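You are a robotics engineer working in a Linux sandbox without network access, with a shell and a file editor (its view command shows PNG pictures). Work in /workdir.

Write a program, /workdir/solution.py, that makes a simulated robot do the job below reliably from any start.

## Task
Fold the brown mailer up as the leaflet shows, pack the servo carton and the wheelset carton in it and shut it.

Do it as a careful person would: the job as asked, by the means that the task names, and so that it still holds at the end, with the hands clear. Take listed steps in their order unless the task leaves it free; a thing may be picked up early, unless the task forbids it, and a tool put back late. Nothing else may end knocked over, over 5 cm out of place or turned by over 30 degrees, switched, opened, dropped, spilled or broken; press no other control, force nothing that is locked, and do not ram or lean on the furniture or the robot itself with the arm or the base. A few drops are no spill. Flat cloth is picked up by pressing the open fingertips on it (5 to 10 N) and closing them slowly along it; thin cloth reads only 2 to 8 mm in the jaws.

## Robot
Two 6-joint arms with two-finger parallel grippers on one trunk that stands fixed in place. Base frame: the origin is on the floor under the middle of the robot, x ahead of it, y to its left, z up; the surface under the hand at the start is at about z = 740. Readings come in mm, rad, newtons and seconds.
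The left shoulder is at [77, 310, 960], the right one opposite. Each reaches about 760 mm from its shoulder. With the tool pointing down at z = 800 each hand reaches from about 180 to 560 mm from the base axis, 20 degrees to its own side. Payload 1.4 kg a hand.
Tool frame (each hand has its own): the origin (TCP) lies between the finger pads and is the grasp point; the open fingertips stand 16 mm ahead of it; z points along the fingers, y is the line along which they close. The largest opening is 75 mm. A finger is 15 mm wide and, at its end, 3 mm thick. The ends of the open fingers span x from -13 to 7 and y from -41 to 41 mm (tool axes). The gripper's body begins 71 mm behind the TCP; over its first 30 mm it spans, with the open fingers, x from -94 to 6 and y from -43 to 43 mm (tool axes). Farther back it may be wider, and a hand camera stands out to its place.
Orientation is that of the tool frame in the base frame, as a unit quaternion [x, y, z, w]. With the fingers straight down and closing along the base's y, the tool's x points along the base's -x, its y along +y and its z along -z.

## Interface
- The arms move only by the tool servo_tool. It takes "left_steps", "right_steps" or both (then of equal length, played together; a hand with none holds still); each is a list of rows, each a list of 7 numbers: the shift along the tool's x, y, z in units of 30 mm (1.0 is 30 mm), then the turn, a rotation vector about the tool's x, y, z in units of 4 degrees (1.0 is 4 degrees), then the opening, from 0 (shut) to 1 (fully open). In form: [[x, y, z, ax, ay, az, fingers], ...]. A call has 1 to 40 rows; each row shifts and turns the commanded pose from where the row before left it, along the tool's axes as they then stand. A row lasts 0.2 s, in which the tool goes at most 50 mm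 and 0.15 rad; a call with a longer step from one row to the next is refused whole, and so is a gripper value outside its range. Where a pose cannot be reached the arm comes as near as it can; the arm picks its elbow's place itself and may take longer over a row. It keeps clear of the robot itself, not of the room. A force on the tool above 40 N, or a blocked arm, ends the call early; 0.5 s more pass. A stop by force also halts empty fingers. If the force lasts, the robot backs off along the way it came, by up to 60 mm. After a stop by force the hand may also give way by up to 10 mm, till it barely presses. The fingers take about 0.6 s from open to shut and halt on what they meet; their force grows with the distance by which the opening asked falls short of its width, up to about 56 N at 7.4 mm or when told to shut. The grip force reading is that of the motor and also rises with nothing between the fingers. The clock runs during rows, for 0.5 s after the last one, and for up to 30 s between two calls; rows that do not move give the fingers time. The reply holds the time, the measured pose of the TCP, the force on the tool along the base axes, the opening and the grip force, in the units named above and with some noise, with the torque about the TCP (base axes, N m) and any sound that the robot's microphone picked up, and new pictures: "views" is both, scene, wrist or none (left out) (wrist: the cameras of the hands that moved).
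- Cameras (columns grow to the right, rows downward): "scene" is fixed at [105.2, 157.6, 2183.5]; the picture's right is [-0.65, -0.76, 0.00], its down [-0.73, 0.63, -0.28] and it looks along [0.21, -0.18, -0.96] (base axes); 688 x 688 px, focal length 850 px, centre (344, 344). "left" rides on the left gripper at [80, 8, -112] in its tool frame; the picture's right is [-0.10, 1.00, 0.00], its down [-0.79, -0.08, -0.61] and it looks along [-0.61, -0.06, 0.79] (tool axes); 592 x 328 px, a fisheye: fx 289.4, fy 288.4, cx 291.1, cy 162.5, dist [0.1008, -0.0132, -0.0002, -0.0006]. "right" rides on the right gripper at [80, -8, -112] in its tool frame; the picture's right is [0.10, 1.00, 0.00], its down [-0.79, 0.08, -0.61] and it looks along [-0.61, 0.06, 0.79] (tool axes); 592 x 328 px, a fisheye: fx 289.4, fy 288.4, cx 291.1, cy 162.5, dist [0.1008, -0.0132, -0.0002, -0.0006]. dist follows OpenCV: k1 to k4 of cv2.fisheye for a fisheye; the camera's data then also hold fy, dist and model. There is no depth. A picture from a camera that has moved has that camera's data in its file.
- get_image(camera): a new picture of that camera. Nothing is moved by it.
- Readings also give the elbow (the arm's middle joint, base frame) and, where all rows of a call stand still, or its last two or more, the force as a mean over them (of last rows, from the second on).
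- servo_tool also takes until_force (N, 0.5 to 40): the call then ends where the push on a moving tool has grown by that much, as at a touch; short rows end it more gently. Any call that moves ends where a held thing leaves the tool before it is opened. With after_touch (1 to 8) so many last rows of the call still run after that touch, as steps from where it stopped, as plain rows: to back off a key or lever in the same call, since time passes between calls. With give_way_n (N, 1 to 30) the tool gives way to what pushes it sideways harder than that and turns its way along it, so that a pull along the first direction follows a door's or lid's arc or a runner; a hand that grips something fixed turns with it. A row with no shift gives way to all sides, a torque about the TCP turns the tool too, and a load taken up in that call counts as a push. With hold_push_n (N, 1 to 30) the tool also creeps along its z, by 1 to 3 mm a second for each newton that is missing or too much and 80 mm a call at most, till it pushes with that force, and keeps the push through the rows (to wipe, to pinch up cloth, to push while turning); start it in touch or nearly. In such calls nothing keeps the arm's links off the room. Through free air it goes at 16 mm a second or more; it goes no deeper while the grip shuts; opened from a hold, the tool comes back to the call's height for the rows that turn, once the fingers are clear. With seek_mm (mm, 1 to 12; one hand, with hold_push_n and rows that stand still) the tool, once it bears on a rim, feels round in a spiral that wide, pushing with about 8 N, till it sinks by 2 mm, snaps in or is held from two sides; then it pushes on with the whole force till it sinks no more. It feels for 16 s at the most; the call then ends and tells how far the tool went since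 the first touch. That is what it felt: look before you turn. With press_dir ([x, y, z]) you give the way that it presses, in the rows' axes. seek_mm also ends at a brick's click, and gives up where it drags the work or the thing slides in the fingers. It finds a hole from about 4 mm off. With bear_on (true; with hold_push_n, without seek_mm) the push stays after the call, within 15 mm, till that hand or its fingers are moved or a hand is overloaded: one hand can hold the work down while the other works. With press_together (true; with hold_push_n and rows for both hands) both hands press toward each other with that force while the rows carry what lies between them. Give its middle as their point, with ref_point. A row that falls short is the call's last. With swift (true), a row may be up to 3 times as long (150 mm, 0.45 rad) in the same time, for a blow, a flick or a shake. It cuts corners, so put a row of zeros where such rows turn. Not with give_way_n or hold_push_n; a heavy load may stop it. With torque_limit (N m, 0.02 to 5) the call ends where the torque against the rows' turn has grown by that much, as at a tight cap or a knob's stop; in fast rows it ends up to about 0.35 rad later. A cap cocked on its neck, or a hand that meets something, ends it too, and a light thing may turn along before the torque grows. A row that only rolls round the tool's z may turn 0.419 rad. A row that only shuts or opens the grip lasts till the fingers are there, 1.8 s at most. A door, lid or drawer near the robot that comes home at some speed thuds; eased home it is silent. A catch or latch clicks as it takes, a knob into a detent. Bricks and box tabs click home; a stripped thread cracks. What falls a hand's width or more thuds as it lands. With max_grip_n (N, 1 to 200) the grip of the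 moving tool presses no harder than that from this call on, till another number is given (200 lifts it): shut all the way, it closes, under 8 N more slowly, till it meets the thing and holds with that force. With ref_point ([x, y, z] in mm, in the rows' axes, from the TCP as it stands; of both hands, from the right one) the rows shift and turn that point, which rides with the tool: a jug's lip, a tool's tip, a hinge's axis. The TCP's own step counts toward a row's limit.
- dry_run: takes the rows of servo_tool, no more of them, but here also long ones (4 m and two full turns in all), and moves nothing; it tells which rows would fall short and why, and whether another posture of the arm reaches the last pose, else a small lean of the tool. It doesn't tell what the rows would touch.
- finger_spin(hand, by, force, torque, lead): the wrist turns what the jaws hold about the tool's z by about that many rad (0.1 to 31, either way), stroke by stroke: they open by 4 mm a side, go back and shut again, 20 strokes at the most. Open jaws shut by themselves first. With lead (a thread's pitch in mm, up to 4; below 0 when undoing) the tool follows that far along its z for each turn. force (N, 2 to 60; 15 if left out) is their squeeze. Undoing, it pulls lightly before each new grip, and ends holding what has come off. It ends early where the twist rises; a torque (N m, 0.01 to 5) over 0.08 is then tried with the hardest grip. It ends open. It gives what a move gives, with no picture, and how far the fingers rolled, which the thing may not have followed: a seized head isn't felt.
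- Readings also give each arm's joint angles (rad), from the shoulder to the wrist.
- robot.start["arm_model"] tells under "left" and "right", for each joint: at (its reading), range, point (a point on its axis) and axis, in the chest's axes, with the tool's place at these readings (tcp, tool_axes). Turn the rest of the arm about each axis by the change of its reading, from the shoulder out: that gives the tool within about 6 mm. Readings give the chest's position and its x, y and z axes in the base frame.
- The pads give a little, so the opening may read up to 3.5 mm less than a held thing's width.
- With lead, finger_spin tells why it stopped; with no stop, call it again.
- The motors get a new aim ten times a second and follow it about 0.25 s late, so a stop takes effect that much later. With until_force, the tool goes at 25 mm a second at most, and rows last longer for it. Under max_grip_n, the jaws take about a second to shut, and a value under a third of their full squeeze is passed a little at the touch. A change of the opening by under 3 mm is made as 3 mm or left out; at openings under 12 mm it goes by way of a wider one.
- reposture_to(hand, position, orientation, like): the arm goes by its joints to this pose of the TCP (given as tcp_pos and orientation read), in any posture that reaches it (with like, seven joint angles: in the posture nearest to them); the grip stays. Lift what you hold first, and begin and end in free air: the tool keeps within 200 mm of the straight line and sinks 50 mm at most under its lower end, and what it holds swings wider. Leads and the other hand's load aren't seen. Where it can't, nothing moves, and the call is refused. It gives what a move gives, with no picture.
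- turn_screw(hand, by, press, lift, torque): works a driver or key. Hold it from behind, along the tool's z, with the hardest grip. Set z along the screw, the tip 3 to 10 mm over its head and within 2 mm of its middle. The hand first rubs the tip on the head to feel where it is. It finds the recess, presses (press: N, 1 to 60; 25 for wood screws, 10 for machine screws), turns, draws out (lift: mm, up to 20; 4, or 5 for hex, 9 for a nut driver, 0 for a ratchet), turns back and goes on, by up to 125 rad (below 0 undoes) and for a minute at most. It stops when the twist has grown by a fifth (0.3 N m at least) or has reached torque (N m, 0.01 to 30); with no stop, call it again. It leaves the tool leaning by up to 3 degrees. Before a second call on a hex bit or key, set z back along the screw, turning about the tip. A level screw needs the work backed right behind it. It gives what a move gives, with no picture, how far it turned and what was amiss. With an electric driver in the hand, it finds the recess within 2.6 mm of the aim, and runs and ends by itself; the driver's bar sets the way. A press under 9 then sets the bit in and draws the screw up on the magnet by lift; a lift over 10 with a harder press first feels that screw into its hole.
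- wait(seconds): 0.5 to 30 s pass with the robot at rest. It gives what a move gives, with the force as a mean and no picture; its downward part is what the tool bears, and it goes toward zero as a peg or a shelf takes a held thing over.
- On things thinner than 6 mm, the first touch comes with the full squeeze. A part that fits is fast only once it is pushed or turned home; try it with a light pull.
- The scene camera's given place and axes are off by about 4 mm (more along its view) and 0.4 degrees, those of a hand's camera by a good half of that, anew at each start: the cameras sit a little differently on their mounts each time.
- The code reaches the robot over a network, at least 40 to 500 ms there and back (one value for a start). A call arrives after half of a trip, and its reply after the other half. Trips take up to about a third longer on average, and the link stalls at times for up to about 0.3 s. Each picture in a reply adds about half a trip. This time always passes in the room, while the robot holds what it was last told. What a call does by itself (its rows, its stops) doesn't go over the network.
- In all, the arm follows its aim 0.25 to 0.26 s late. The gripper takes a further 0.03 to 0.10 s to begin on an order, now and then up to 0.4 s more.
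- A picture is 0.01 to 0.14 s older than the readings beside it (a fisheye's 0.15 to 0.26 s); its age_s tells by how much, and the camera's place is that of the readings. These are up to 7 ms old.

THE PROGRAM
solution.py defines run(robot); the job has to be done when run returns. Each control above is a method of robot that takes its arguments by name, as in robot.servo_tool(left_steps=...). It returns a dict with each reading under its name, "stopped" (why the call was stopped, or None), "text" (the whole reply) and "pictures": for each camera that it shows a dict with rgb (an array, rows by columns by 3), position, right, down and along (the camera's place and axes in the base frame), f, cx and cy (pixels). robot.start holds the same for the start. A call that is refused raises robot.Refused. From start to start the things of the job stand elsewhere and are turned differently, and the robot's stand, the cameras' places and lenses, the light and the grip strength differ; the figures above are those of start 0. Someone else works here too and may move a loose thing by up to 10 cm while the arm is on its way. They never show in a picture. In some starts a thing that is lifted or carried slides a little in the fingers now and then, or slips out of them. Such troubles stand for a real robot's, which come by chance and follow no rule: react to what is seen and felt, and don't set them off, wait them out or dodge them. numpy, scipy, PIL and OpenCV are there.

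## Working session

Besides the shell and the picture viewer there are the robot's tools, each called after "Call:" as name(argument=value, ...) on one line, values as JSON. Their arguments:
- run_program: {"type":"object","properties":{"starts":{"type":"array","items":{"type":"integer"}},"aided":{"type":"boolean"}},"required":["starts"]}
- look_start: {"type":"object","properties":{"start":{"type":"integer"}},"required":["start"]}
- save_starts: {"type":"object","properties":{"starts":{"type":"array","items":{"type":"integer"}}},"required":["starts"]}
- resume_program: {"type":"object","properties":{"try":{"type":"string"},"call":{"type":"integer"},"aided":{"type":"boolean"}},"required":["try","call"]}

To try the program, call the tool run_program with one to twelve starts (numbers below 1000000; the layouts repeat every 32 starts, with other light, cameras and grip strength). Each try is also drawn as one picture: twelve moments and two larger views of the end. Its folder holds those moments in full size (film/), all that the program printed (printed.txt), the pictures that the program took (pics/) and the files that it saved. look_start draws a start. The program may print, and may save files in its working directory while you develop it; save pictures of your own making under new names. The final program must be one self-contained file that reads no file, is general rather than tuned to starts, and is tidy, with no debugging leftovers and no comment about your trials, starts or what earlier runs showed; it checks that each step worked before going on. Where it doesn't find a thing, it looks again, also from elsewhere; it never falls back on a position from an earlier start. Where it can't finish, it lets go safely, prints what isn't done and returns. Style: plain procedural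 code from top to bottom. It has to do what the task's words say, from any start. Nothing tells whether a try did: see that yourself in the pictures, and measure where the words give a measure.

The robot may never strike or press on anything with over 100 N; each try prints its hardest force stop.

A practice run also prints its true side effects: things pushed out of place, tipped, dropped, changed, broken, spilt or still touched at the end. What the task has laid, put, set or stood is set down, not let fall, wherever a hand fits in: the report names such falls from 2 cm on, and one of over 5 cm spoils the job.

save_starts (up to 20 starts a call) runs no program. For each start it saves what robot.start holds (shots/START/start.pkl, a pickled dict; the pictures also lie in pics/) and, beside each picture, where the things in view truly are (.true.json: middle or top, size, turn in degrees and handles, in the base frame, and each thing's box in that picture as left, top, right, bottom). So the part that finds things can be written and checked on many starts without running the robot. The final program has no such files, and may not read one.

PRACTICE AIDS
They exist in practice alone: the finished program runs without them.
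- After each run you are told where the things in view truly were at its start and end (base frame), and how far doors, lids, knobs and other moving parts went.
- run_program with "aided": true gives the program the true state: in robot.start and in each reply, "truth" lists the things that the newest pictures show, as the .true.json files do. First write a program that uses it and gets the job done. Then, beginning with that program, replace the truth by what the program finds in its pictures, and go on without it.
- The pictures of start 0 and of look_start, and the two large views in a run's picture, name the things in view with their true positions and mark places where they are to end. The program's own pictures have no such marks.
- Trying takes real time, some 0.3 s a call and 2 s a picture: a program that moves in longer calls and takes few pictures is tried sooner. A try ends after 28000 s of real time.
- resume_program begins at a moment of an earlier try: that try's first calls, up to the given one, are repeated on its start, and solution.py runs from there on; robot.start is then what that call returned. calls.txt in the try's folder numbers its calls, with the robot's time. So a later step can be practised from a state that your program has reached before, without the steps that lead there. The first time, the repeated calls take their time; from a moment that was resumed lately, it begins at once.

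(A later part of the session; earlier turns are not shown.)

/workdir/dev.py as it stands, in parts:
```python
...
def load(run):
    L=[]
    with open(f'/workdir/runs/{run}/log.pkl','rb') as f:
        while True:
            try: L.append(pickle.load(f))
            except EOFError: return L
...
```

```bash
cd /workdir && ls -la && cat core.py
```

```text
total 300
drwxr-xr-x  8 agent agent   4096 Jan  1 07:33 .
drwxr-xr-x 22 root  root    4096 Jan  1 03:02 ..
drwxr-xr-x  2 agent agent   4096 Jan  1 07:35 __pycache__
-rw-r--r--  1 agent agent 190026 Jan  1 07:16 cal0.pkl
-rw-r--r--  1 agent agent   1098 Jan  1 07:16 cal0.py
-rw-r--r--  1 agent agent   2548 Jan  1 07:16 cal1.py
-rw-r--r--  1 agent agent  17934 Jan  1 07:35 core.py
-rw-r--r--  1 agent agent   2741 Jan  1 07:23 dev.py
-rw-r--r--  1 agent agent   1732 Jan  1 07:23 exp.py
-rw-r--r--  1 agent agent   1039 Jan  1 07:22 fing.py
-rw-r--r--  1 agent agent   1227 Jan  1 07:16 fr.py
-rw-r--r--  1 agent agent   1500 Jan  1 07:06 geo0.py
-rw-r--r--  1 agent agent   1936 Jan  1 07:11 k2.py
-rw-r--r--  1 agent agent   1453 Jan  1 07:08 kin.py
drwxr-xr-x  2 agent agent   4096 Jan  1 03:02 pics
drwxr-xr-x 11 agent agent   4096 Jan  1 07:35 runs
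-rw-r--r--  1 agent agent   1394 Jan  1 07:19 sheet.py
drwxr-xr-x 34 agent agent   4096 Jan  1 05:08 shots
-rw-r--r--  1 agent agent   1982 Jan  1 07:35 solution.py
drwxr-xr-x  3 agent agent   4096 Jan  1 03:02 start0
-rw-r--r--  1 agent agent   1131 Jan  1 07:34 stiff.py
-rw-r--r--  1 agent agent    633 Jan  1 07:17 tab.py
drwxr-xr-x  2 agent agent   4096 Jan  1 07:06 v
-rw-r--r--  1 agent agent   5240 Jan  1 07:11 vis0.py
import cv2
import numpy as np
from scipy.ndimage import map_coordinates
from scipy.spatial.transform import Rotation

# ---------------------------------------------------------------- geometry

TABLE = 740.0
SIDE = {'left': 1, 'right': -1}
OTHER = {'left': 'right', 'right': 'left'}
DOWN = np.diag([-1.0, 1.0, -1.0])
EYE = np.eye(3)


def vec(*values):
    return np.array(values, float)


def turn(v):
    """Rotation matrix of a rotation vector."""
    return cv2.Rodrigues(np.asarray(v, float))[0]


def unturn(R):
    """Rotation vector of a rotation matrix."""
    return Rotation.from_matrix(R).as_rotvec()


def rx(degrees):
    return turn([np.radians(degrees), 0, 0])


def ry(degrees):
    return turn([0, np.radians(degrees), 0])


def rz(degrees):
    return turn([0, 0, np.radians(degrees)])


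def wrap(degrees, period=360):
    return (degrees + period / 2) % period - period / 2


# ---------------------------------------------------------------- arm model

JOINTS = [0, 1, 3, 4, 5, 6]
FRICTION = vec(5.5, 22, 14.5, 11, 11.5, 10) / 1000   # rad that a joint trails its aim
STIFFNESS = vec(80, 80, 80, 10, 10, 10)             # N m / rad
BACKLASH = vec(2.5, 1, 0, 1, 1, 1.5) / 1000
TIP = vec(0, 0, 16)
# joint zeros (6), shift and tilt of the arm's foot (5), shift and turn of its camera (6)
SPREAD = np.r_[.008, .02, .02, .04, .04, .05, 2, 2, 2, .003, .003, 2, 2, 2, .003, .003, .003]

ARM = {}
STATE = {}


def set_up(robot):
    """Takes over the arms' models and their present posture."""
    STATE.clear()
    STATE.update(robot=robot, reply=robot.start, views=[], scene_fix=np.zeros(6))
    for hand in SIDE:
        model = robot.start['arm_model'][hand]
        chest = vec(0, 0, round(robot.start['chest position'][2]))
        axes = np.array(model['axis'])[JOINTS]
        q = np.array(model['at'])[JOINTS]
        ARM[hand] = arm = dict(
            at=q, limits=np.array(model['range'])[JOINTS], points=np.array(model['point'])[JOINTS] + chest,
            axes=axes / np.linalg.norm(axes, axis=1)[:, None], tcp=model['tcp'] + chest,
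            tool=Rotation.from_matrix(np.transpose(model['tool_axes'])).as_matrix(),
            errors=np.zeros(len(SPREAD)), goal=q, aim=q, sense=np.zeros(6), trim=np.zeros(6), grip=1.0,
            push=np.zeros(3))
        p, R = nominal_pose(hand, q)
        place, axes = camera_of(robot.start['pictures'][hand])
        arm['camera'] = R.T @ (place - p), R.T @ axes


def nominal_pose(hand, q, jacobian=False):
    """Pose of the TCP as the robot reckons it from its joints."""
    arm = ARM[hand]
    R, p, axes, points = EYE, np.zeros(3), [], []
    for axis, point, angle in zip(arm['axes'], arm['points'], q - arm['at']):
        axes.append(R @ axis)
        points.append(R @ point + p)
        R = R @ turn(axis * angle)
        p = points[-1] - R @ point
    tcp = R @ arm['tcp'] + p
    if jacobian:
        return tcp, R @ arm['tool'], np.array(axes), np.array(points)
    return tcp, R @ arm['tool']


def true_pose(hand, q, errors=None):
    """Place of the fingertips' middle and the tool's axes, with the arm's measured errors."""
    e = ARM[hand]['errors'] if errors is None else errors
    p, R = nominal_pose(hand, q + e[:6])
    foot, tilt = ARM[hand]['points'][0], turn([e[9], e[10], 0])
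    return foot + e[6:9] + tilt @ (p + R @ TIP - foot), tilt @ R


def true_camera(hand, q, errors=None):
    e = ARM[hand]['errors'] if errors is None else errors
    p, R = true_pose(hand, q, e)
    place, axes = ARM[hand]['camera']
    return p + R @ (place - TIP + e[11:14]), R @ turn(e[14:17]) @ axes


def solve_joints(hand, p, R, q=None, rounds=60):
    """Joints that bring the fingertips to a pose, and how far they miss it; the place counts most."""
    arm = ARM[hand]
    if q is None:
        foot = arm['points'][0]
        q = vec(arm['axes'][0, 2] * np.arctan2(p[1] - foot[1], p[0] - foot[0]), .6, 1.5, .6, np.pi / 2, 0)
    low, high = arm['limits'][:, 0] + .04, arm['limits'][:, 1] - .04
    weight = vec(1, 1, 1, 60, 60, 60)
    for _ in range(rounds):
        now, axes_now = true_pose(hand, q)
        miss = np.r_[p - now, unturn(R @ axes_now.T)] * weight
        if np.linalg.norm(miss) < .03:
            break
        _, _, axes, points = nominal_pose(hand, q + arm['errors'][:6], True)
        J = np.vstack([np.cross(axes, now - points).T, axes.T]) * weight[:, None]
        step = np.linalg.solve(J.T @ J + 9 * np.eye(6), J.T @ miss)
        J = J * ~((q <= low) & (step < 0) | (q >= high) & (step > 0))
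        step = np.linalg.solve(J.T @ J + 9 * np.eye(6), J.T @ miss)
        if np.abs(step).max() < 1e-4:
            break
        q = np.clip(q + step * min(1, .4 / np.abs(step).max()), low, high)
    return q, np.linalg.norm(miss)


def joints(hand, reply=None):
    """The joints' readings, less the gears' play."""
    reply = reply or STATE['reply']
    return np.array(reply[hand + '_joint angles'])[JOINTS] - BACKLASH * ARM[hand]['sense']


def tip(hand):
    return true_pose(hand, joints(hand))[0]


def goal(hand):
    return true_pose(hand, ARM[hand]['goal'])


# ---------------------------------------------------------------- motion

def trace(hand, waypoints, speed=120):
    """Goals, one a row, along straight lines through (place, axes[, opening[, push]]) waypoints."""
    arm, path = ARM[hand], []
    q, grip0, push0 = arm['goal'], arm['grip'], arm['push']
    p0, R0 = goal(hand)
    for p1, R1, *more in waypoints:
        grip1 = more[0] if more else grip0
        push1 = np.array(more[1], float) if more[1:] else np.zeros(3)
        w = unturn(R1 @ R0.T)
        way = max(np.linalg.norm(p1 - p0), 5 * np.linalg.norm(push1 - push0), 15 * abs(grip1 - grip0))
        n = int(np.ceil(max(way * 5 / speed, np.linalg.norm(w) / min(.11, speed / 700), 1)))
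        for k in np.arange(1, n + 1) / n:
            q, miss = solve_joints(hand, p0 + (p1 - p0) * k, turn(w * k) @ R0, q)
            STATE['miss'] = max(STATE.get('miss', 0), miss)
            path.append((q, grip0 + (grip1 - grip0) * k, push0 + (push1 - push0) * k))
        p0, R0, grip0, push0 = p1, R1, grip1, push1
    return path


def swing(hand, p, R, grip=None):
    """Goals, one a row, straight through joint space to a pose."""
    q0, (q1, miss) = ARM[hand]['goal'], solve_joints(hand, p, R)
    STATE['miss'] = max(STATE.get('miss', 0), miss)
    n = int(np.abs((q1 - q0) / vec(.07, .07, .08, .11, .11, .13)).max()) + 1
    return [(q0 + (q1 - q0) * k / n, ARM[hand]['grip'] if grip is None else grip, np.zeros(3)) for k in range(1, n + 1)]


def stay(hand):
    return [(ARM[hand]['goal'], ARM[hand]['grip'], ARM[hand]['push'])]


def rows_for(hand, path):
    """Turns goals into rows, leading each joint by what its friction and the push make it trail."""
    arm, rows = ARM[hand], []
    for q, grip, push in path:
        arm['sense'] = np.clip(arm['sense'] + (q - arm['goal']) / .002, -1, 1)
        arm['trim'] = arm['trim'] * np.exp(-np.abs(q - arm['goal']) / .1)
        p, R, axes, points = nominal_pose(hand, q, True)
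        bend = np.cross(axes, p + R @ TIP - points) @ push / 1000 / STIFFNESS
        aim = q + arm['sense'] * (FRICTION * .9 + BACKLASH) + arm['trim'] + bend
        aim = np.clip(aim, arm['limits'][:, 0] + .005, arm['limits'][:, 1] - .005)
        for n in range(1, 30):
            poses = [nominal_pose(hand, arm['aim'] + (aim - arm['aim']) * k / n) for k in range(n + 1)]
            steps = [np.r_[a[1].T @ (b[0] - a[0]) / 30, np.degrees(unturn(a[1].T @ b[1])) / 4, np.clip(grip, 0, 1)]
                     for a, b in zip(poses, poses[1:])]
            if all(np.linalg.norm(s[:3]) < 1.62 and np.linalg.norm(s[3:6]) < 2.1 for s in steps):
                break
        rows.append([s.tolist() for s in steps])
        arm.update(goal=q, aim=aim, grip=grip, push=push)
    return rows


def play(paths, rest=1, views='none', **options):
    """Runs the hands' paths together."""
    count = max(len(path) for path in paths.values())
    groups = {hand: rows_for(hand, path + (count - len(path)) * path[-1:]) for hand, path in paths.items()}
    rows = {hand: [] for hand in paths}
    for k in range(count):
        longest = max(len(group[k]) for group in groups.values())
        for hand, group in groups.items():
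            rows[hand] += group[k] + [[0.0] * 6 + group[k][0][6:]] * (longest - len(group[k]))
    for hand in rows:
        rows[hand] += [[0.0] * 6 + rows[hand][-1][6:]] * rest
    total = len(rows[hand])
    for k in range(0, total, 40):
        steps = {hand + '_steps': r[k:k + 40] for hand, r in rows.items()}
        reply = STATE['reply'] = STATE['robot'].servo_tool(views=views if k + 40 >= total else 'none', **steps, **options)
        if reply['stopped']:
            for hand in paths:
                q = np.array(reply[hand + '_joint angles'])[JOINTS]
                ARM[hand].update(goal=q, aim=q, sense=np.zeros(6), trim=np.zeros(6), push=np.zeros(3))
            break
    return reply


def move(hand, *waypoints, speed=120, **options):
    return play({hand: trace(hand, waypoints, speed)}, **options)


def press(hand, newtons):
    """Bears straight down with a hand that has just touched."""
    ARM[hand].update(goal=joints(hand), sense=np.zeros(6), trim=np.zeros(6))
    return move(hand, (*goal(hand), ARM[hand]['grip'], (0, 0, -newtons)), rest=0)


def settle(*hands, within=1.0, tries=3):
    """Corrects what the joints still miss of their goals, in free air."""
    for _ in range(tries):
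        off = [hand for hand in hands if np.linalg.norm(tip(hand) - goal(hand)[0]) > within]
        if not off:
            return
        for hand in off:
            arm = ARM[hand]
            miss = arm['goal'] - joints(hand)
            moving = np.abs(miss) > vec(1.1, 1.1, 1.5, 2.5, 2.5, 6) / 1000
            onward = np.sign(miss) * arm['sense'] > .5
            arm['trim'] = np.clip(arm['trim'] + miss * moving * np.where(onward, 1, .7), -.03, .03)
            arm['sense'] = np.where(moving, np.sign(miss), arm['sense'])
        play({hand: stay(hand) for hand in off})


# ---------------------------------------------------------------- cameras

def camera_of(picture):
    axes = np.transpose([picture['right'], picture['down'], picture['along']])
    return np.array(picture['position'], float), Rotation.from_matrix(axes).as_matrix()


def project(picture, camera, points):
    X = (points - camera[0]) @ camera[1]
    if 'dist' not in picture:
        return vec(picture['cx'], picture['cy']) + picture['f'] * X[..., :2] / X[..., 2:]
    r = np.hypot(X[..., :1], X[..., 1:2]) + 1e-9
    t = np.minimum(np.arctan2(r, X[..., 2:]), 1.6)
    bent = t * np.polyval(np.r_[picture['dist'][::-1], 1], t * t)
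    return vec(picture['cx'], picture['cy']) + vec(picture['f'], picture['fy']) * X[..., :2] * bent / r


def colours(picture):
    """Redness, blueness and brightness, as logarithms."""
    f = picture['rgb'].astype('f4') + 3
    layers = np.log(f[..., 0] / f[..., 1]), np.log(f[..., 2] / f[..., 1]), np.log(f.mean(-1))
    return [cv2.GaussianBlur(layer, (0, 0), .7) for layer in layers]


def arc(x, y, radius, start, end, count):
    return [(x + radius * np.cos(a), y + radius * np.sin(a)) for a in np.radians(np.linspace(start, end, count))]


def mirrored(half):
    return np.array(half + [(-x, y) for x, y in half[::-1]], float)


# The flat blank; x runs along the front wall, y from the front wall to the lid.
OUTLINE = mirrored(arc(0, -119.2, 11, 90, 0, 5) + [
    (85, -119.2), (85, -117.5), (110, -116), (135.4, -101), (135.4, -60), (132, -56), (153.5, -55.6),
    (153.5, -51.6), (160, -51.6), (223.8, -48.7), (223.8, -38), (226, -36), (226, -21), (223.8, -19),
    (223.8, 19), (226, 21), (226, 36), (223.8, 38), (223.8, 48.7), (160, 51.6), (153.5, 51.6), (153.5, 55.6),
    (132, 56), (135.4, 60), (135.4, 101), (110, 116), (85, 117.5), (78, 121), (91, 124), (105.7, 133),
    (121, 148.5), (133.6, 166.5), (133.6, 198.3), (77.5, 218.3), (77.5, 224), (72.8, 224)] + arc(52.8, 263.4, 20, 0, 90, 5))


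def edge_samples(polygon, step=4.0, gap=2.5):
    """Points along a polygon's sides and the outward normals there."""
    points, normals = [], []
    for a, b in zip(polygon, np.roll(polygon, -1, 0)):
        length = np.linalg.norm(b - a)
        if length >= 7:
            t = (b - a) / length
            for s in np.linspace(gap, length - gap, max(int(length / step), 1)):
                points.append([*(a + t * s), 2.5])
                normals.append([t[1], -t[0], 0])
    return np.array(points), np.array(normals)


RIM, RIM_NORMAL = edge_samples(OUTLINE)


def find_edges(layers, uv, normal, reach):
    """Along each normal, the offset in pixels at which card gives way to table, and whether it does."""
    s = np.arange(-reach - 4, reach + 4.01, .5)
    at = uv[:, None] + normal[:, None] * s[None, :, None]
    red, light = (map_coordinates(layers[k], [at[..., 1], at[..., 0]], order=1, cval=np.nan) for k in (0, 2))
    drop = cv2.filter2D(np.nan_to_num(red), -1, np.r_[np.ones(6), 0, -np.ones(6)][None])
    best = drop[:, 8:-8].argmax(1) + 8
    window = np.arange(len(uv))[:, None], best[:, None] + np.arange(-7, 8)
    red_near, light_near = red[window], light[window]
    inner, outer = red_near[:, :3].mean(1), red_near[:, -3:].mean(1)
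    share = np.clip((red_near[:, 2:-2] - outer[:, None]) / (inner - outer + 1e-6)[:, None], -.2, 1.2)
    found = (np.isfinite(red).all(1) & (inner - outer > .15)
             & (np.abs(light_near[:, :3].mean(1) - light_near[:, -3:].mean(1)) < .6))
    return np.where(found, s[best] + (share.sum(1) - 5.5) / 2, 0), found


def shifted(camera, change):
    """A camera pose after a shift and a turn about the frame's origin."""
    R = turn(change[3:])
    return R @ camera[0] + change[:3], R @ camera[1]


def fit_camera(picture, camera, reaches, planar=False):
    """The camera's pose in the flat blank's frame, its information matrix and the count of fitting points."""
    layers = colours(picture)
    stiff = np.diag([1e-3] * 3 + [50] * 3) + planar * np.diag([0, 0, 1e6, 1e12, 1e12, 0])
    for reach in reaches:
        uv = project(picture, camera, RIM)
        along = project(picture, camera, RIM + np.cross([0, 0, 1], RIM_NORMAL)) - uv
        normal = along[:, ::-1] * [1, -1] / (np.linalg.norm(along, axis=1)[:, None] + 1e-9)
        normal *= np.sign(((project(picture, camera, RIM + RIM_NORMAL) - uv) * normal).sum(1))[:, None]
        offset, found = find_edges(layers, uv, normal, reach)
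        J = np.stack([((project(picture, shifted(camera, d), RIM) - uv) * normal).sum(1) / d.sum()
                      for d in np.diag([.1] * 3 + [1e-3] * 3)], 1)
        change = np.zeros(6)
        for scale in reach / vec(1, 2, 3, 4, 5, 5):
            weight = found / (1 + ((offset - J @ change) / scale) ** 2) ** 2
            information = J.T @ (J * weight[:, None])
            change = np.linalg.solve(information + stiff, J.T @ (weight * offset))
        camera = shifted(camera, change)
    return camera, information, int((found & (np.abs(offset - J @ change) < 1.5)).sum())


def frame(pose):
    """Origin and axes of a thing that lies on the table at (x, y, degrees)."""
    return vec(pose[0], pose[1], TABLE), rz(pose[2])


def seen_from(pose, camera):
    origin, axes = frame(pose)
    return axes.T @ (camera[0] - origin), axes.T @ camera[1]


def scene_camera(picture, fix=None):
    fix = STATE['scene_fix'] if fix is None else fix
    place, axes = camera_of(picture)
    return place + fix[:3], turn(fix[3:]) @ axes


def add_view(name, picture, pose, placing):
    """Keeps a picture of the flat blank for the calibration, if the outline fits in it."""
    q = None if name == 'scene' else joints(name)
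    camera = scene_camera(picture) if q is None else true_camera(name, q)
    reaches = (12, 8, 4, 3, 3) if q is None else (40, 30, 25, 15, 8, 4, 3, 3)
    camera, information, count = fit_camera(picture, seen_from(pose, camera), reaches)
    if count > 110:
        spread = np.linalg.inv(information + 1e-6 * np.eye(6)) + np.diag([.5] * 3 + [.002] * 3) ** 2
        STATE['views'].append(dict(name=name, q=q, picture=picture if q is None else None, camera=camera, placing=placing,
                                   root=np.linalg.cholesky(np.linalg.inv(spread)).T))
    return count


def calibrate(poses):
    """Fits the arms' errors, the scene camera's and the blank's poses to all views; gives the poses."""
    n = len(SPREAD)
    spread = np.r_[SPREAD, SPREAD, 4, 4, 8, .007, .007, .007, np.tile([100, 100, 30], len(poses))]
    centre = np.r_[np.zeros(2 * n + 6), np.ravel(poses)]
    x = np.r_[ARM['left']['errors'], ARM['right']['errors'], STATE['scene_fix'], np.ravel(poses)]
    own = {'left': np.arange(n), 'right': n + np.arange(n), 'scene': 2 * n + np.arange(6)}

    def misfit(view, values):
        errors, pose = values[:-3], values[-3:]
        camera = scene_camera(view['picture'], errors) if view['q'] is None else true_camera(view['name'], view['q'], errors)
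        place, axes = seen_from(pose, camera)
        R = axes @ view['camera'][1].T
        return view['root'] @ np.r_[place - R @ view['camera'][0], unturn(R)]

    for step in range(6):
        H, g = np.eye(len(x)), (centre - x) / spread
        for view in STATE['views']:
            used = np.r_[own[view['name']], 2 * n + 6 + 3 * view['placing'] + np.arange(3)]
            r = misfit(view, x[used])
            J = np.stack([(misfit(view, x[used] + d) - r) * 1e3 for d in np.diag(spread[used] / 1e3)], 1)
            view['misfit'] = np.linalg.norm(r)
            weight = 1 / (1 + (view['misfit'] / 5) ** 2) if step > 1 else 1
            H[np.ix_(used, used)] += weight * J.T @ J
            g[used] -= weight * J.T @ r
        x = x + spread * np.linalg.solve(H, g)
    ARM['left']['errors'], ARM['right']['errors'], STATE['scene_fix'] = x[:n], x[n:2 * n], x[2 * n:2 * n + 6]
    return list(x[2 * n + 6:].reshape(-1, 3))
```

```bash
cd /workdir && cat dev.py && echo ------- && cat exp.py && echo ------- && cat solution.py && echo ---- && cat sheet.py && ls runs
```

```text
import pickle, os, json, time, copy, cv2, numpy as np
np.set_printoptions(precision=1,suppress=True,linewidth=220)
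_f=None
def say(*a):
    global _f
    if _f is None: _f=open('notes.txt','w')
    print(*[round(float(x),1) if isinstance(x,(float,np.floating)) else x for x in a],file=_f,flush=True)
def pack(r):
    r=dict(r)
    if r.get('pictures'): r['pictures']={k:{**p,'rgb':cv2.imencode('.png',p['rgb'])[1]} for k,p in r['pictures'].items()}
    return r
def unpack(r):
    r=dict(r)
    if r.get('pictures'): r['pictures']={k:{**p,'rgb':cv2.imdecode(p['rgb'],1)} for k,p in r['pictures'].items()}
    return r
def load(run):
    L=[]
    with open(f'/workdir/runs/{run}/log.pkl','rb') as f:
        while True:
            try: L.append(pickle.load(f))
            except EOFError: return L
class Rec:
    """Logs every reply; on a resumed try, serves the first replies from the earlier try's log."""
    def __init__(s,robot,run=None,call=0):
        s.r=robot; s.Refused=getattr(robot,'Refused',Exception); s.n=0; s.truth={}
        s.cache=load(run)[:call+1] if run and (robot is None or robot.start['t']>0) else []
        s.f=open('log.pkl','wb')
        s.start=unpack(s.cache[0][2]) if s.cache else robot.start
        s.note('start',{},s.start)
    def note(s,name,kw,r):
        pickle.dump((name,kw,pack(r)),s.f); s.f.flush()
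        s.last=r
        if r.get('pictures'): s.fresh=set()
        for x in r.get('truth') or []:
            s.truth[x['name'].replace('brown mailer ','')]=x
            if r.get('pictures'): s.fresh.add(x['name'].replace('brown mailer ',''))
    def __getattr__(s,name):
        def call(**kw):
            s.n+=1
            if s.n<len(s.cache):
                if s.cache[s.n][0]!=name: say('!! cache mismatch',s.n,name)
                elif any(np.shape(kw[k])!=np.shape(s.cache[s.n][1].get(k)) or np.abs(np.array(kw[k])-s.cache[s.n][1][k]).max()>.02 for k in kw if 'steps' in k): say('!! cache differs',s.n)
                r=unpack(s.cache[s.n][2])
            else: r=getattr(s.r,name)(**kw)
            s.note(name,kw,r)
            if r.get('stopped'): say('!! stopped',s.n,r['stopped'])
            known=[l for l in r.get('text','').split('\n') if l and not l.startswith(('t:','left_','right_','chest','left joints','right joints','truth'))]
            if known and known!=['taken']: say('   >>',s.n,known)
            return r
        return call
    def angles(s):
        ab=lambda n:''.join(w[0] for w in n.split()).upper() if ' ' in n else n
        return ' '.join(f"{ab(n)}={x['now']:.0f}" for n,x in sorted(s.truth.items()) if 'now' in x and n in s.fresh and abs(x['now'])>.4)
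    def pose(s):
        m=s.truth['brown mailer']; return np.array([*m['centre'][:2],m['yaw']])
-------
from core import *
from dev import say, Rec
def park(hand): return swing(hand, vec(280, 430*SIDE[hand], 930), DOWN, 1)
def look(tag=''):
    rb=STATE['robot']; r=rb.get_image(camera='scene'); say(rb.n,tag,'|',rb.pose(),rb.angles()); return r['pictures']['scene']
def W(pose,p): o,A=frame(pose); return o+A@p
def rep(h,tag=''):
    rb=STATE['robot']; o,A=frame(STATE['pose'])
    say(rb.n,tag,h,'tip',A.T@(tip(h)-o),'err',A.T@(tip(h)-goal(h)[0]),'F',A.T@STATE['reply'][h+'_contact_force'],'miss',STATE.pop('miss',0))
def prepare(robot,target):
    set_up(robot)
    play({h:park(h) for h in SIDE})
    look('start'); pose=STATE['pose']=robot.pose()
    h='right' if pose[1]<0 else 'left'
    c=vec(0,20,0); t=wrap(target[2]-pose[2])
    R=rz(-30*SIDE[h]-t/2)@DOWN
    play({h:swing(h,W(pose,c)+[0,0,80],R)})
    move(h,(W(pose,c)+[0,0,-22],R),speed=60); rep(h,'press')
    move(h,(W(target,c)+[0,0,-22],rz(t)@R),speed=60); rep(h,'drag')
    move(h,(W(target,c)+[0,0,100],rz(t)@R)); play({h:park(h)})
    pic=look('dragged'); pose=robot.pose()
    add_view('scene',pic,pose,0)
    for h in SIDE:
        s=SIDE[h]
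        for yaw,head,tilt,d in ((-40,0,0,260),(-130,-40,25,230),(-20,-130,35,220),(60,-40,30,230),(-70,30,35,240)):
            R=rz(head*s)@ry(-tilt)@rz((yaw-head)*s)@DOWN
            c=W(pose,vec(-20*s,20,0)); p=c+R@vec(-30,0,0)+[0,0,d-130]
            play({h:swing(h,p,R)},rest=2,views='wrist')
            say(robot.n,h,add_view(h,STATE['reply']['pictures'][h],pose,0),STATE.pop('miss'))
        play({h:park(h)})
    pose=STATE['pose']=calibrate([pose])[0]
    say('cal',pose,[round(float(v['misfit']),1) for v in STATE['views']])
    for h in SIDE: say(ARM[h]['errors']/np.where(SPREAD<1,.001,1))
    return pose
-------
import sys; sys.path.insert(0,'/workdir')
from exp import *
def run(robot):
    robot=Rec(robot,'005_start10',20)
    pose=prepare(robot,vec(380,0,-90))
    o,A=frame(pose)
    h='left'; R=rz(-70)@ry(-30)@DOWN
    play({h:swing(h,W(pose,vec(-75,35,60)),R,0)}); move(h,(W(pose,vec(-75,35,15)),R)); move(h,(W(pose,vec(-75,35,-3)),R),speed=40); rep(h,'hold')
    press(h,12); rep(h,'hold')
    h='right'
    X=55
    def ori(tilt): return A@rz(180)@rx(-tilt)@DOWN   # camera to the right
    def tell(w,r,k):
        R=goal(h)[1]
        say(robot.n,w,A.T@(tip(h)-R@vec(0,-r[h+'_width']/2,0)-o),A.T@r[h+'_contact_force'],robot.angles() if 'views' in k else '',robot.pose(),STATE.pop('miss',0))
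    def go(*w,**k):
        r=move(h,*[(W(pose,vec(X,y,z))+ori(t)@vec(0,-37.5*g,0),ori(t),g,A@vec(0,*f)) for y,z,t,g,f in w],**k); tell(w[-1],r,k)
    play({h:swing(h,W(pose,vec(X,-130,60))+ori(10)@vec(0,-38,0),ori(10),1)})
    N=(0,0)
    go((-126,8,10,1,N)); settle(h); go((-126,-6,10,1,N),speed=40)
    for g in (.8,.6,.45):
        r=move(h,(*goal(h),g),views='wrist',rest=2); tell(g,r,{'views':1})
    p=A.T@(tip(h)-goal(h)[1]@vec(0,-r[h+'_width']/2,0)-o)
    def edge(a,r=65): return (round(-54-r*np.cos(np.radians(a)),1),round(r*np.sin(np.radians(a))-2,1))
    for a in (6,14,24,35,45):
        go((*edge(a),10+a/2,.45,tuple(np.round([3*np.cos(np.radians(a)),-3*np.sin(np.radians(a))+.5],1))),speed=40,views='both')
    go((-130,45,30,.45,N),(-130,8,55,1,N),views='both')
    def at(a,r=45,t=45): return (round(-54-r*np.cos(np.radians(a))-2*np.sin(np.radians(a))),round(r*np.sin(np.radians(a))+1.5-2*np.cos(np.radians(a))),t,1,N)
    prev=30
    go((-100,8,55,1,N))
    for a in (60,90,120,150):
        go(*[at(b,t=55 if b<70 else 40) for b in range(prev,a+1,10)],speed=60,views='both')
        go(*[at(b,t=55 if b<70 else 40) for b in range(a,prev-1,-10)],(-105,12,55,1,N),speed=60,views='both')
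        robot.wait(seconds=10); look('10 s')
    robot.wait(seconds=30); look('30 s')
----
import sys,dev,cv2,numpy as np,core
# usage: sheet.py run first last [cams] [cols]
run=sys.argv[1];a=int(sys.argv[2]);b=int(sys.argv[3]);cams=sys.argv[4] if len(sys.argv)>4 else 'slr';cols=int(sys.argv[5]) if len(sys.argv)>5 else 4
pick=[int(x) for x in sys.argv[6].split(',')] if len(sys.argv)>6 else None
L=dev.load(run);T=[]
W=1600//cols;H=W*3//4 if 's' in cams else W*328//592
for n,(name,kw,r) in enumerate(L):
    if not a<=n<=b or (pick and n not in pick): continue
    for k,p in dev.unpack(r).get('pictures',{}).items():
        if k[0] not in cams: continue
        im=p['rgb'][...,::-1].copy()
        if k=='scene':
            c=core.project(p,core.camera_of(p),np.array([400,0,780.]));c2=core.project(p,core.camera_of(p),np.array([500,0,780.]))
            s=W/np.linalg.norm(c2-c)/5.6; ang=np.degrees(np.arctan2(*(c2-c)[::-1]))+90
            M=cv2.getRotationMatrix2D(tuple(c),ang,s);M[:,2]+=np.array([W/2,H*.58])-c
            im=cv2.warpAffine(im,M,(W,H),flags=cv2.INTER_CUBIC)
        else:
            im=cv2.resize(im,(W,W*328//592),interpolation=cv2.INTER_AREA if W<592 else cv2.INTER_CUBIC); im=np.vstack([im,np.zeros((H-len(im),W,3),'u1')])
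        im=np.uint8(255*(im/255.)**.8)
        cv2.putText(im,f'{n}{k[0]}',(3,18),0,.6,(0,0,255),2);T.append(im)
T+=[T[0]*0]*(-len(T)%cols)
cv2.imwrite('v/a.png',np.vstack([np.hstack(T[i:i+cols]) for i in range(0,len(T),cols)]))
003_start0
004_start0
004_start1
004_start10
004_start6
005_start10
006_start10
007_start10
008_start10
```

View /workdir/start0/pics/000_scene.png

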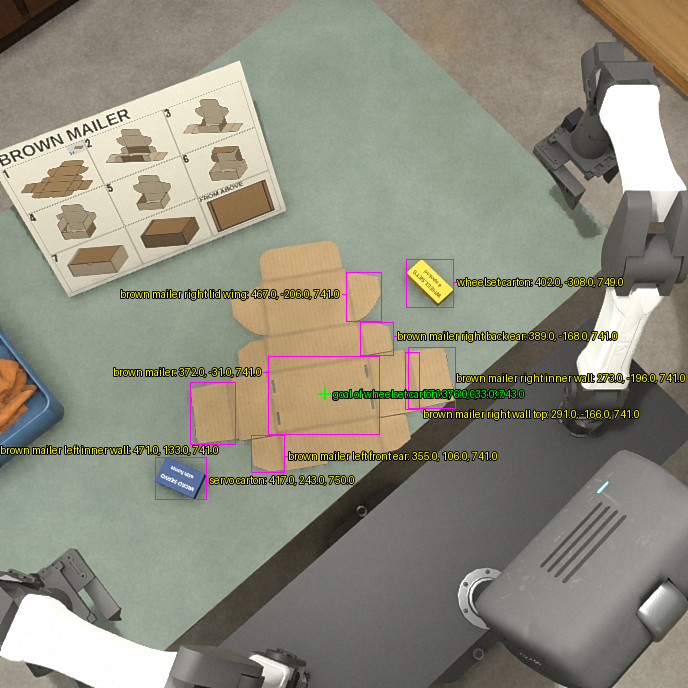

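```bash
cd /workdir && cat runs/006_start10/notes.txt | cut -c1-200 | tail -50; echo; cat runs/008_start10/notes.txt | cut -c1-220 | sed -n 15,45p; ls runs/006_start10 runs/008_start10
```

```text
18 right 168 0.0
19 right 176 0.0
cal [395.1 -33.3 -68. ] [0.3, 3.7, 3.3, 5.5, 2.7, 3.3, 5.9, 3.0, 5.5, 2.9, 4.0]
[-7.9  0.3 13.2 -1.8  2.  80.4  0.   0.3  0.4  5.4 -1.   1.  -0.9 -1.7  1.1  2.5 -0. ]
[-11.8  -7.5  31.3 -24.3 -33.8 -33.1   0.6  -0.6   0.8  -4.   -1.2   0.8   1.5  -2.5   4.2   0.4  -0.6]
23 hold left tip [-20.7  -2.9   1.3] err [-0.7 -2.9 21.3] F [-5.1 -1.8 14.9] miss 0.0
25 60 (234, 12) [231.2  -3.6  12. ] [-4.8 -7.9  1.6]  14.8
26 60 (232, -4) [231.4  -2.2  -1.2] [-5.5 -8.6  2.5]  11.0
27 60 (222, -3) [222.2  -2.5  -2.3] [ 3.9  5.3 -1.9]  9.8
28 60 (212, -3) [220.   -3.5  -1.9] [ 7.5  6.1 -0.2]  8.6
29 60 (202, -3) [218.5  -1.6  -1.8] [11.3  6.8  0.3]  7.4
30 60 (208, 1) [216.9  -4.5  -2.2] [ 8.7  8.5 -0.7]  8.2
31 60 (212, 5) [216.5  -6.6   1.8] [ 5.3  6.  -3.9]  8.8
32 60 (212, 10) [215.5  -8.3   3.7] [ 3.   3.9 -2.4]  9.0
33 60 (210, 20) [208.4  -7.7  16.7] [ 5.8  8.  -2.6]  9.2
34 60 (250, 30) [248.5  -4.2  26.7] [ 3.2  2.9 -2.7]  14.5
35 60 (250, 60) [249.9  -4.2  54.4] [ 5.5  7.3 -2.1]  16.0
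37 40 (234, 12) [234.   -1.3   8.3] [-4.3 -8.7  2.1]  3.1
38 40 (232, -4) [234.3  -0.5  -0.9] [4.1 5.  4.2]  0.0
39 40 (222, -3) [232.   -0.2  -1.4] [ 7.9  8.4 -0.1]  0.0
40 40 (212, -3) [221.9   0.5  -1.9] [7.2 9.1 0.8]  0.0
41 40 (202, -3) [220.5   1.1  -2. ] [9.1 7.4 1.2]  0.0
42 40 (208, 1) [219.3   0.9  -1. ] [-3.  -8.8  0.7]  0.0
43 40 (212, 5) [218.3  -2.1   3.7] [-5.5 -9.6  1.8]  0.0
44 40 (212, 10) [218.1  -0.6   5.5] [ 2.2  3.  -1.6]  0.0
45 40 (210, 20) [212.   -3.8  13.6] [ 4.1  8.  -2. ]  0.0
46 40 (250, 30) [253.3   0.8  35.8] [-3.  -4.7 -0.9]  2.2
47 40 (250, 60) [251.6  -4.5  55.3] [ 4.7  8.7 -0.6]  4.2
49 20 (234, 12) [237.1  -0.5  10.1] [1.2 0.2 1.5]  0.0
50 20 (232, -4) [234.2   0.6  -2.3] [2.  0.1 4.9]  0.0
51 20 (222, -3) [233.    0.8  -2.9] [5.2 8.  0.3]  0.0
52 20 (212, -3) [224.    0.4  -4.1] [5.7 7.  1. ]  0.0
53 20 (202, -3) [221.2   0.8  -4.1] [7.2 7.5 0.2]  0.0
54 20 (208, 1) [220.1   0.7  -1.8] [ 1.5 -1.6 -2.9] ROW=1 0.0
55 20 (212, 5) [220.8   1.    2. ] [ 1.1 -1.5 -3.6] ROW=2 RWT=1 0.0
56 20 (212, 10) [220.9   0.8   2.8] [ 0.3 -0.9 -3.6] RIW=0 ROW=2 RWT=1 0.0
57 20 (210, 20) [221.2   0.8  12.5] [ 1.9 -0.8 -3.4] RIW=2 ROW=4 RWT=2 0.0
58 20 (250, 30) [255.7   0.8  31.5] [-2.9 -7.4  0.5]  0.0
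59 20 (250, 60) [254.7  -3.2  55.7] [-0.3 -1.2 -3. ] RIW=1 RWT=1 0.0
61 5 (234, 12) [236.   -1.5  11.2] [1.2 0.4 1.1]  0.0
62 5 (232, -4) [234.2  -0.7  -3.6] [0.8 0.7 3.7]  0.0
63 5 (222, -3) [233.5  -0.5  -4.2] [ 4.2  6.9 -0.2]  0.0
64 5 (212, -3) [226.   -0.   -4.8] [ 3.6  6.3 -0.6] RIW=1 RWT=1 0.0
65 5 (202, -3) [221.8  -0.1  -4.2] [ 5.6  8.  -0.8] RIW=1 RWT=1 0.0
66 5 (208, 1) [220.7  -0.7  -3.4] [ 0.6 -2.5 -1.7] RIW=1 RWT=1 0.0
67 5 (212, 5) [222.4  -0.8  -0.7] [-0.  -0.6 -2.2] RIW=1 ROW=1 RWT=1 0.0
68 5 (212, 10) [222.1  -1.    4.9] [ 2.   0.9 -3.5] RIW=1 ROW=3 RWT=1 0.0
69 5 (210, 20) [220.9  -0.9  14.1] [ 2.2 -0.5 -3.1] RIW=3 ROW=6 RWT=3 0.0
70 5 (250, 30) [256.6  -3.6  31. ] [-2.2 -9.1  0.9]  0.0
71 5 (250, 60) [256.5  -3.6  56.7] [ 0.8 -0.4 -2.4] RIW=1 RWT=1 0.0

cal [395.1 -33.3 -68. ] [0.3, 3.7, 3.3, 5.5, 2.7, 3.3, 5.9, 3.0, 5.5, 2.9, 4.0]
[-7.9  0.3 13.2 -1.8  2.  80.4  0.   0.3  0.4  5.4 -1.   1.  -0.9 -1.7  1.1  2.5 -0. ]
[-11.8  -7.5  31.3 -24.3 -33.8 -33.1   0.6  -0.6   0.8  -4.   -1.2   0.8   1.5  -2.5   4.2   0.4  -0.6]
23 hold left tip [-76.2  33.7   2.5] err [-1.2 -1.3  5.5] F [-2.4 -1.  10.6] miss 0.0
24 hold left tip [-77.8  33.    1.2] err [-1.6 -0.6 -1.2] F [-1.4 -1.1 10.8] miss 0
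26 (-126, 8, 10, 1, (0, 0)) [  58.4 -129.9    9. ] [-1.1 -0.6  2.9]  [396. -34. -68.] 0.0
30 (-126, -6, 10, 1, (0, 0)) [  54.2 -126.9   -1.8] [-1.8 -1.3 11.8]  [396. -34. -68.] 0.0
31 0.8 [  55.1 -124.4   -2.4] [-1.8 -1.9  9.7]  [396. -34. -68.] 0
32 0.6 [  54.7 -121.6   -2.7] [-1.3 -1.   9.8]  [396. -34. -68.] 0
33 0.5 [  55.7 -121.    -2.9] [-0.7 -3.5  9.6]  [397. -34. -68.] 0
34 (np.float64(-118.6), np.float64(4.8), 13.0, 0.45, (np.float64(3.0), np.float64(0.2))) [  51.1 -100.2   10.9] [-0.7  2.5 -2.2] FW=1 [399. -34. -67.] 0.0
35 (np.float64(-117.1), np.float64(13.7), 17.0, 0.45, (np.float64(2.9), np.float64(-0.2))) [ 50.6 -98.1  20.9] [-1.   4.  -1.9] FW=1 [399. -34. -67.] 0.0
36 (np.float64(-113.4), np.float64(24.4), 22.0, 0.45, (np.float64(2.7), np.float64(-0.7))) [ 51.2 -97.9  30.7] [-1.3  3.4 -2.7] FW=1 [399. -34. -67.] 0.0
37 (np.float64(-107.2), np.float64(35.3), 27.5, 0.45, (np.float64(2.5), np.float64(-1.2))) [ 51.2 -97.5  39.3] [-0.7  4.3 -1.3] FW=1 [399. -34. -67.] 0.0
38 (np.float64(-100.0), np.float64(44.0), 32.5, 0.45, (np.float64(2.1), np.float64(-1.6))) [ 54.  -96.5  43.5] [-1.2  4.9 -1.8] FW=1 [399. -34. -67.] 0.0
!! stopped 39 stopped in row 7 (right hand): the force on the tool passed its limit at 49 N (the readings are from after the stop); the commanded pose is now the measured one
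   >> 39 ["right hand out of reach, approached as far as the arm can: row 6 (row 6: the arm would meet the robot's body; short by 5.0 mm and 0.087 rad)", 'stops so far: 1, the hardest at 49 N', 'stopped in row 7 (right h
39 (-130, 8, 55, 1, (0, 0)) [  67.7 -163.1    1.6] [-0.2  0.6 -3.2] FW=1 [399. -34. -67.] 0.0
!! stopped 40 stopped in row 3 (right hand): the force on the tool passed its limit at 50 N (the readings are from after the stop); the commanded pose is now the measured one
   >> 40 ['stops so far: 2, the hardest at 50 N', 'stopped in row 3 (right hand): the force on the tool passed its limit at 50 N (the readings are from after the stop); the commanded pose is now the measured one']
40 (-100, 8, 55, 1, (0, 0)) [  68.1 -163.4    1.3] [-0.8 -5.3  2.8]  [399. -34. -67.] 0.0
!! stopped 41 stopped in row 4 (right hand): the force on the tool passed its limit at 54 N (the readings are from after the stop); the commanded pose is now the measured one
   >> 41 ['stops so far: 3, the hardest at 54 N', 'stopped in row 4 (right hand): the force on the tool passed its limit at 54 N (the readings are from after the stop); the commanded pose is now the measured one']
41 (-78, 39, 55, 1, (0, 0)) [  68.2 -162.7    1.8] [-2.1 -4.5  3.2] FW=1 [399. -34. -67.] 0.0
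!! stopped 42 stopped in row 6 (right hand): the force on the tool passed its limit at 54 N (the readings are from after the stop); the commanded pose is now the measured one
   >> 42 ['stops so far: 4, the hardest at 54 N', 'stopped in row 6 (right hand): the force on the tool passed its limit at 54 N (the readings are from after the stop); the commanded pose is now the measured one']
42 (-105, 12, 55, 1, (0, 0)) [  68.  -162.5    1.6] [-2.1 -4.3  7.2] FW=1 [399. -34. -67.] 0.0
   >> 43 ['stops so far: 4, the hardest at 54 N']
44 10 s | [399. -34. -67.] FW=1
!! stopped 45 stopped in row 4 (right hand): the force on the tool passed its limit at 60 N (the readings are from after the stop); the commanded pose is now the measured one
   >> 45 ['stops so far: 5, the hardest at 60 N', 'stopped in row 4 (right hand): the force on the tool passed its limit at 60 N (the readings are from after the stop); the commanded pose is now the measured one']
runs/006_start10:
calls.txt
film
film.png
log.pkl
notes.txt
pics
printed.txt
solution.py

runs/008_start10:
calls.txt
film
film.png
log.pkl
notes.txt
pics
printed.txt
solution.py
```

```bash
cd /workdir && python3 -c "
import dev,json
L=dev.load('008_start10')
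for x in L[20][2].get('truth') or L[0][2]['truth']: print(x)
"; cat shots/10/*.true.json 2>/dev/null | head -c 100; ls shots/10 shots/10/pics
```

```text
{'name': 'brown mailer', 'centre': [395.0, -33.0, 741.0], 'size': [176.0, 108.0, 3.0], 'yaw': -68.0, 'tilt': 0, 'foot_top_z': [740.0, 743.0]}
{'name': 'servo carton', 'centre': [446.0, 223.0, 750.0], 'size': [72.0, 44.0, 20.0], 'yaw': -5.0, 'tilt': 0, 'foot_top_z': [740.0, 760.0]}
{'name': 'brown mailer inside', 'top': [399.0, -32.0, 743.0], 'size': [132.0, 81.0], 'yaw': -68.0}
{'name': 'wheelset carton', 'centre': [441.0, -359.0, 749.0], 'size': [80.0, 38.0, 19.0], 'yaw': 142.0, 'tilt': 0, 'foot_top_z': [740.0, 759.0]}
{'name': 'brown mailer right front ear', 'centre': [357.0, -166.0, 742.0], 'handles': [[367.0, -181.0, 742.0]], 'moves': 'turns', 'axis': [-0.93, -0.37, 0.0], 'pivot': [346.0, -144.0, 742.0], 'now': 0.0, 'shut_open': [90.0, 0.0]}
{'name': 'brown mailer right inner wall', 'centre': [467.0, -212.0, 742.0], 'handles': [[476.0, -234.0, 742.0]], 'moves': 'turns', 'axis': [-0.93, -0.37, 0.0], 'pivot': [455.0, -182.0, 742.0], 'now': 0.0, 'shut_open': [90.0, 0.0]}
{'name': 'brown mailer left inner wall', 'centre': [324.0, 145.0, 742.0], 'handles': [[315.0, 168.0, 742.0]], 'moves': 'turns', 'axis': [0.93, 0.37, 0.0], 'pivot': [336.0, 115.0, 742.0], 'now': 0.0, 'shut_open': [90.0, 0.0]}
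{'name': 'brown mailer right wall top', 'centre': [453.0, -179.0, 742.0], 'moves': 'turns', 'axis': [-0.93, -0.37, 0.0], 'pivot': [452.0, -176.0, 742.0], 'now': -0.0, 'shut_open': [90.0, 0.0]}
{'name': 'brown mailer left wall top', 'centre': [337.0, 112.0, 742.0], 'moves': 'turns', 'axis': [0.93, 0.37, 0.0], 'pivot': [338.0, 109.0, 742.0], 'now': -0.0, 'shut_open': [90.0, 0.0]}
{'name': 'brown mailer right outer wall', 'centre': [440.0, -146.0, 742.0], 'moves': 'turns', 'axis': [-0.93, -0.37, 0.0], 'pivot': [428.0, -115.0, 741.0], 'now': 0.0, 'shut_open': [90.0, 0.0]}
{'name': 'brown mailer left outer wall', 'centre': [350.0, 79.0, 742.0], 'moves': 'turns', 'axis': [0.93, 0.37, 0.0], 'pivot': [363.0, 49.0, 741.0], 'now': 0.0, 'shut_open': [90.0, 0.0]}
{'name': 'brown mailer left back ear', 'centre': [434.0, 99.0, 742.0], 'handles': [[424.0, 115.0, 742.0]], 'moves': 'turns', 'axis': [0.93, 0.37, 0.0], 'pivot': [445.0, 78.0, 742.0], 'now': 0.0, 'shut_open': [90.0, 0.0]}
{'name': 'brown mailer front wall', 'centre': [315.0, -65.0, 742.0], 'moves': 'turns', 'axis': [-0.37, 0.93, 0.0], 'pivot': [345.0, -53.0, 741.0], 'now': 0.0, 'shut_open': [90.0, 0.0]}
{'name': 'brown mailer left lid wing', 'centre': [517.0, 124.0, 742.0], 'handles': [[518.0, 150.0, 742.0]], 'moves': 'turns', 'axis': [0.93, 0.37, 0.0], 'pivot': [524.0, 101.0, 742.0], 'now': 0.0, 'shut_open': [90.0, 0.0]}
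{'name': 'brown mailer left front ear', 'centre': [276.0, 36.0, 742.0], 'handles': [[273.0, 55.0, 742.0]], 'moves': 'turns', 'axis': [0.93, 0.37, 0.0], 'pivot': [283.0, 13.0, 742.0], 'now': 0.0, 'shut_open': [90.0, 0.0]}
shots/10:
pics
start.pkl

shots/10/pics:
000_left.json
000_left.png
000_left.true.json
000_right.json
000_right.png
000_right.true.json
000_scene.json
000_scene.png
000_scene.true.json
```

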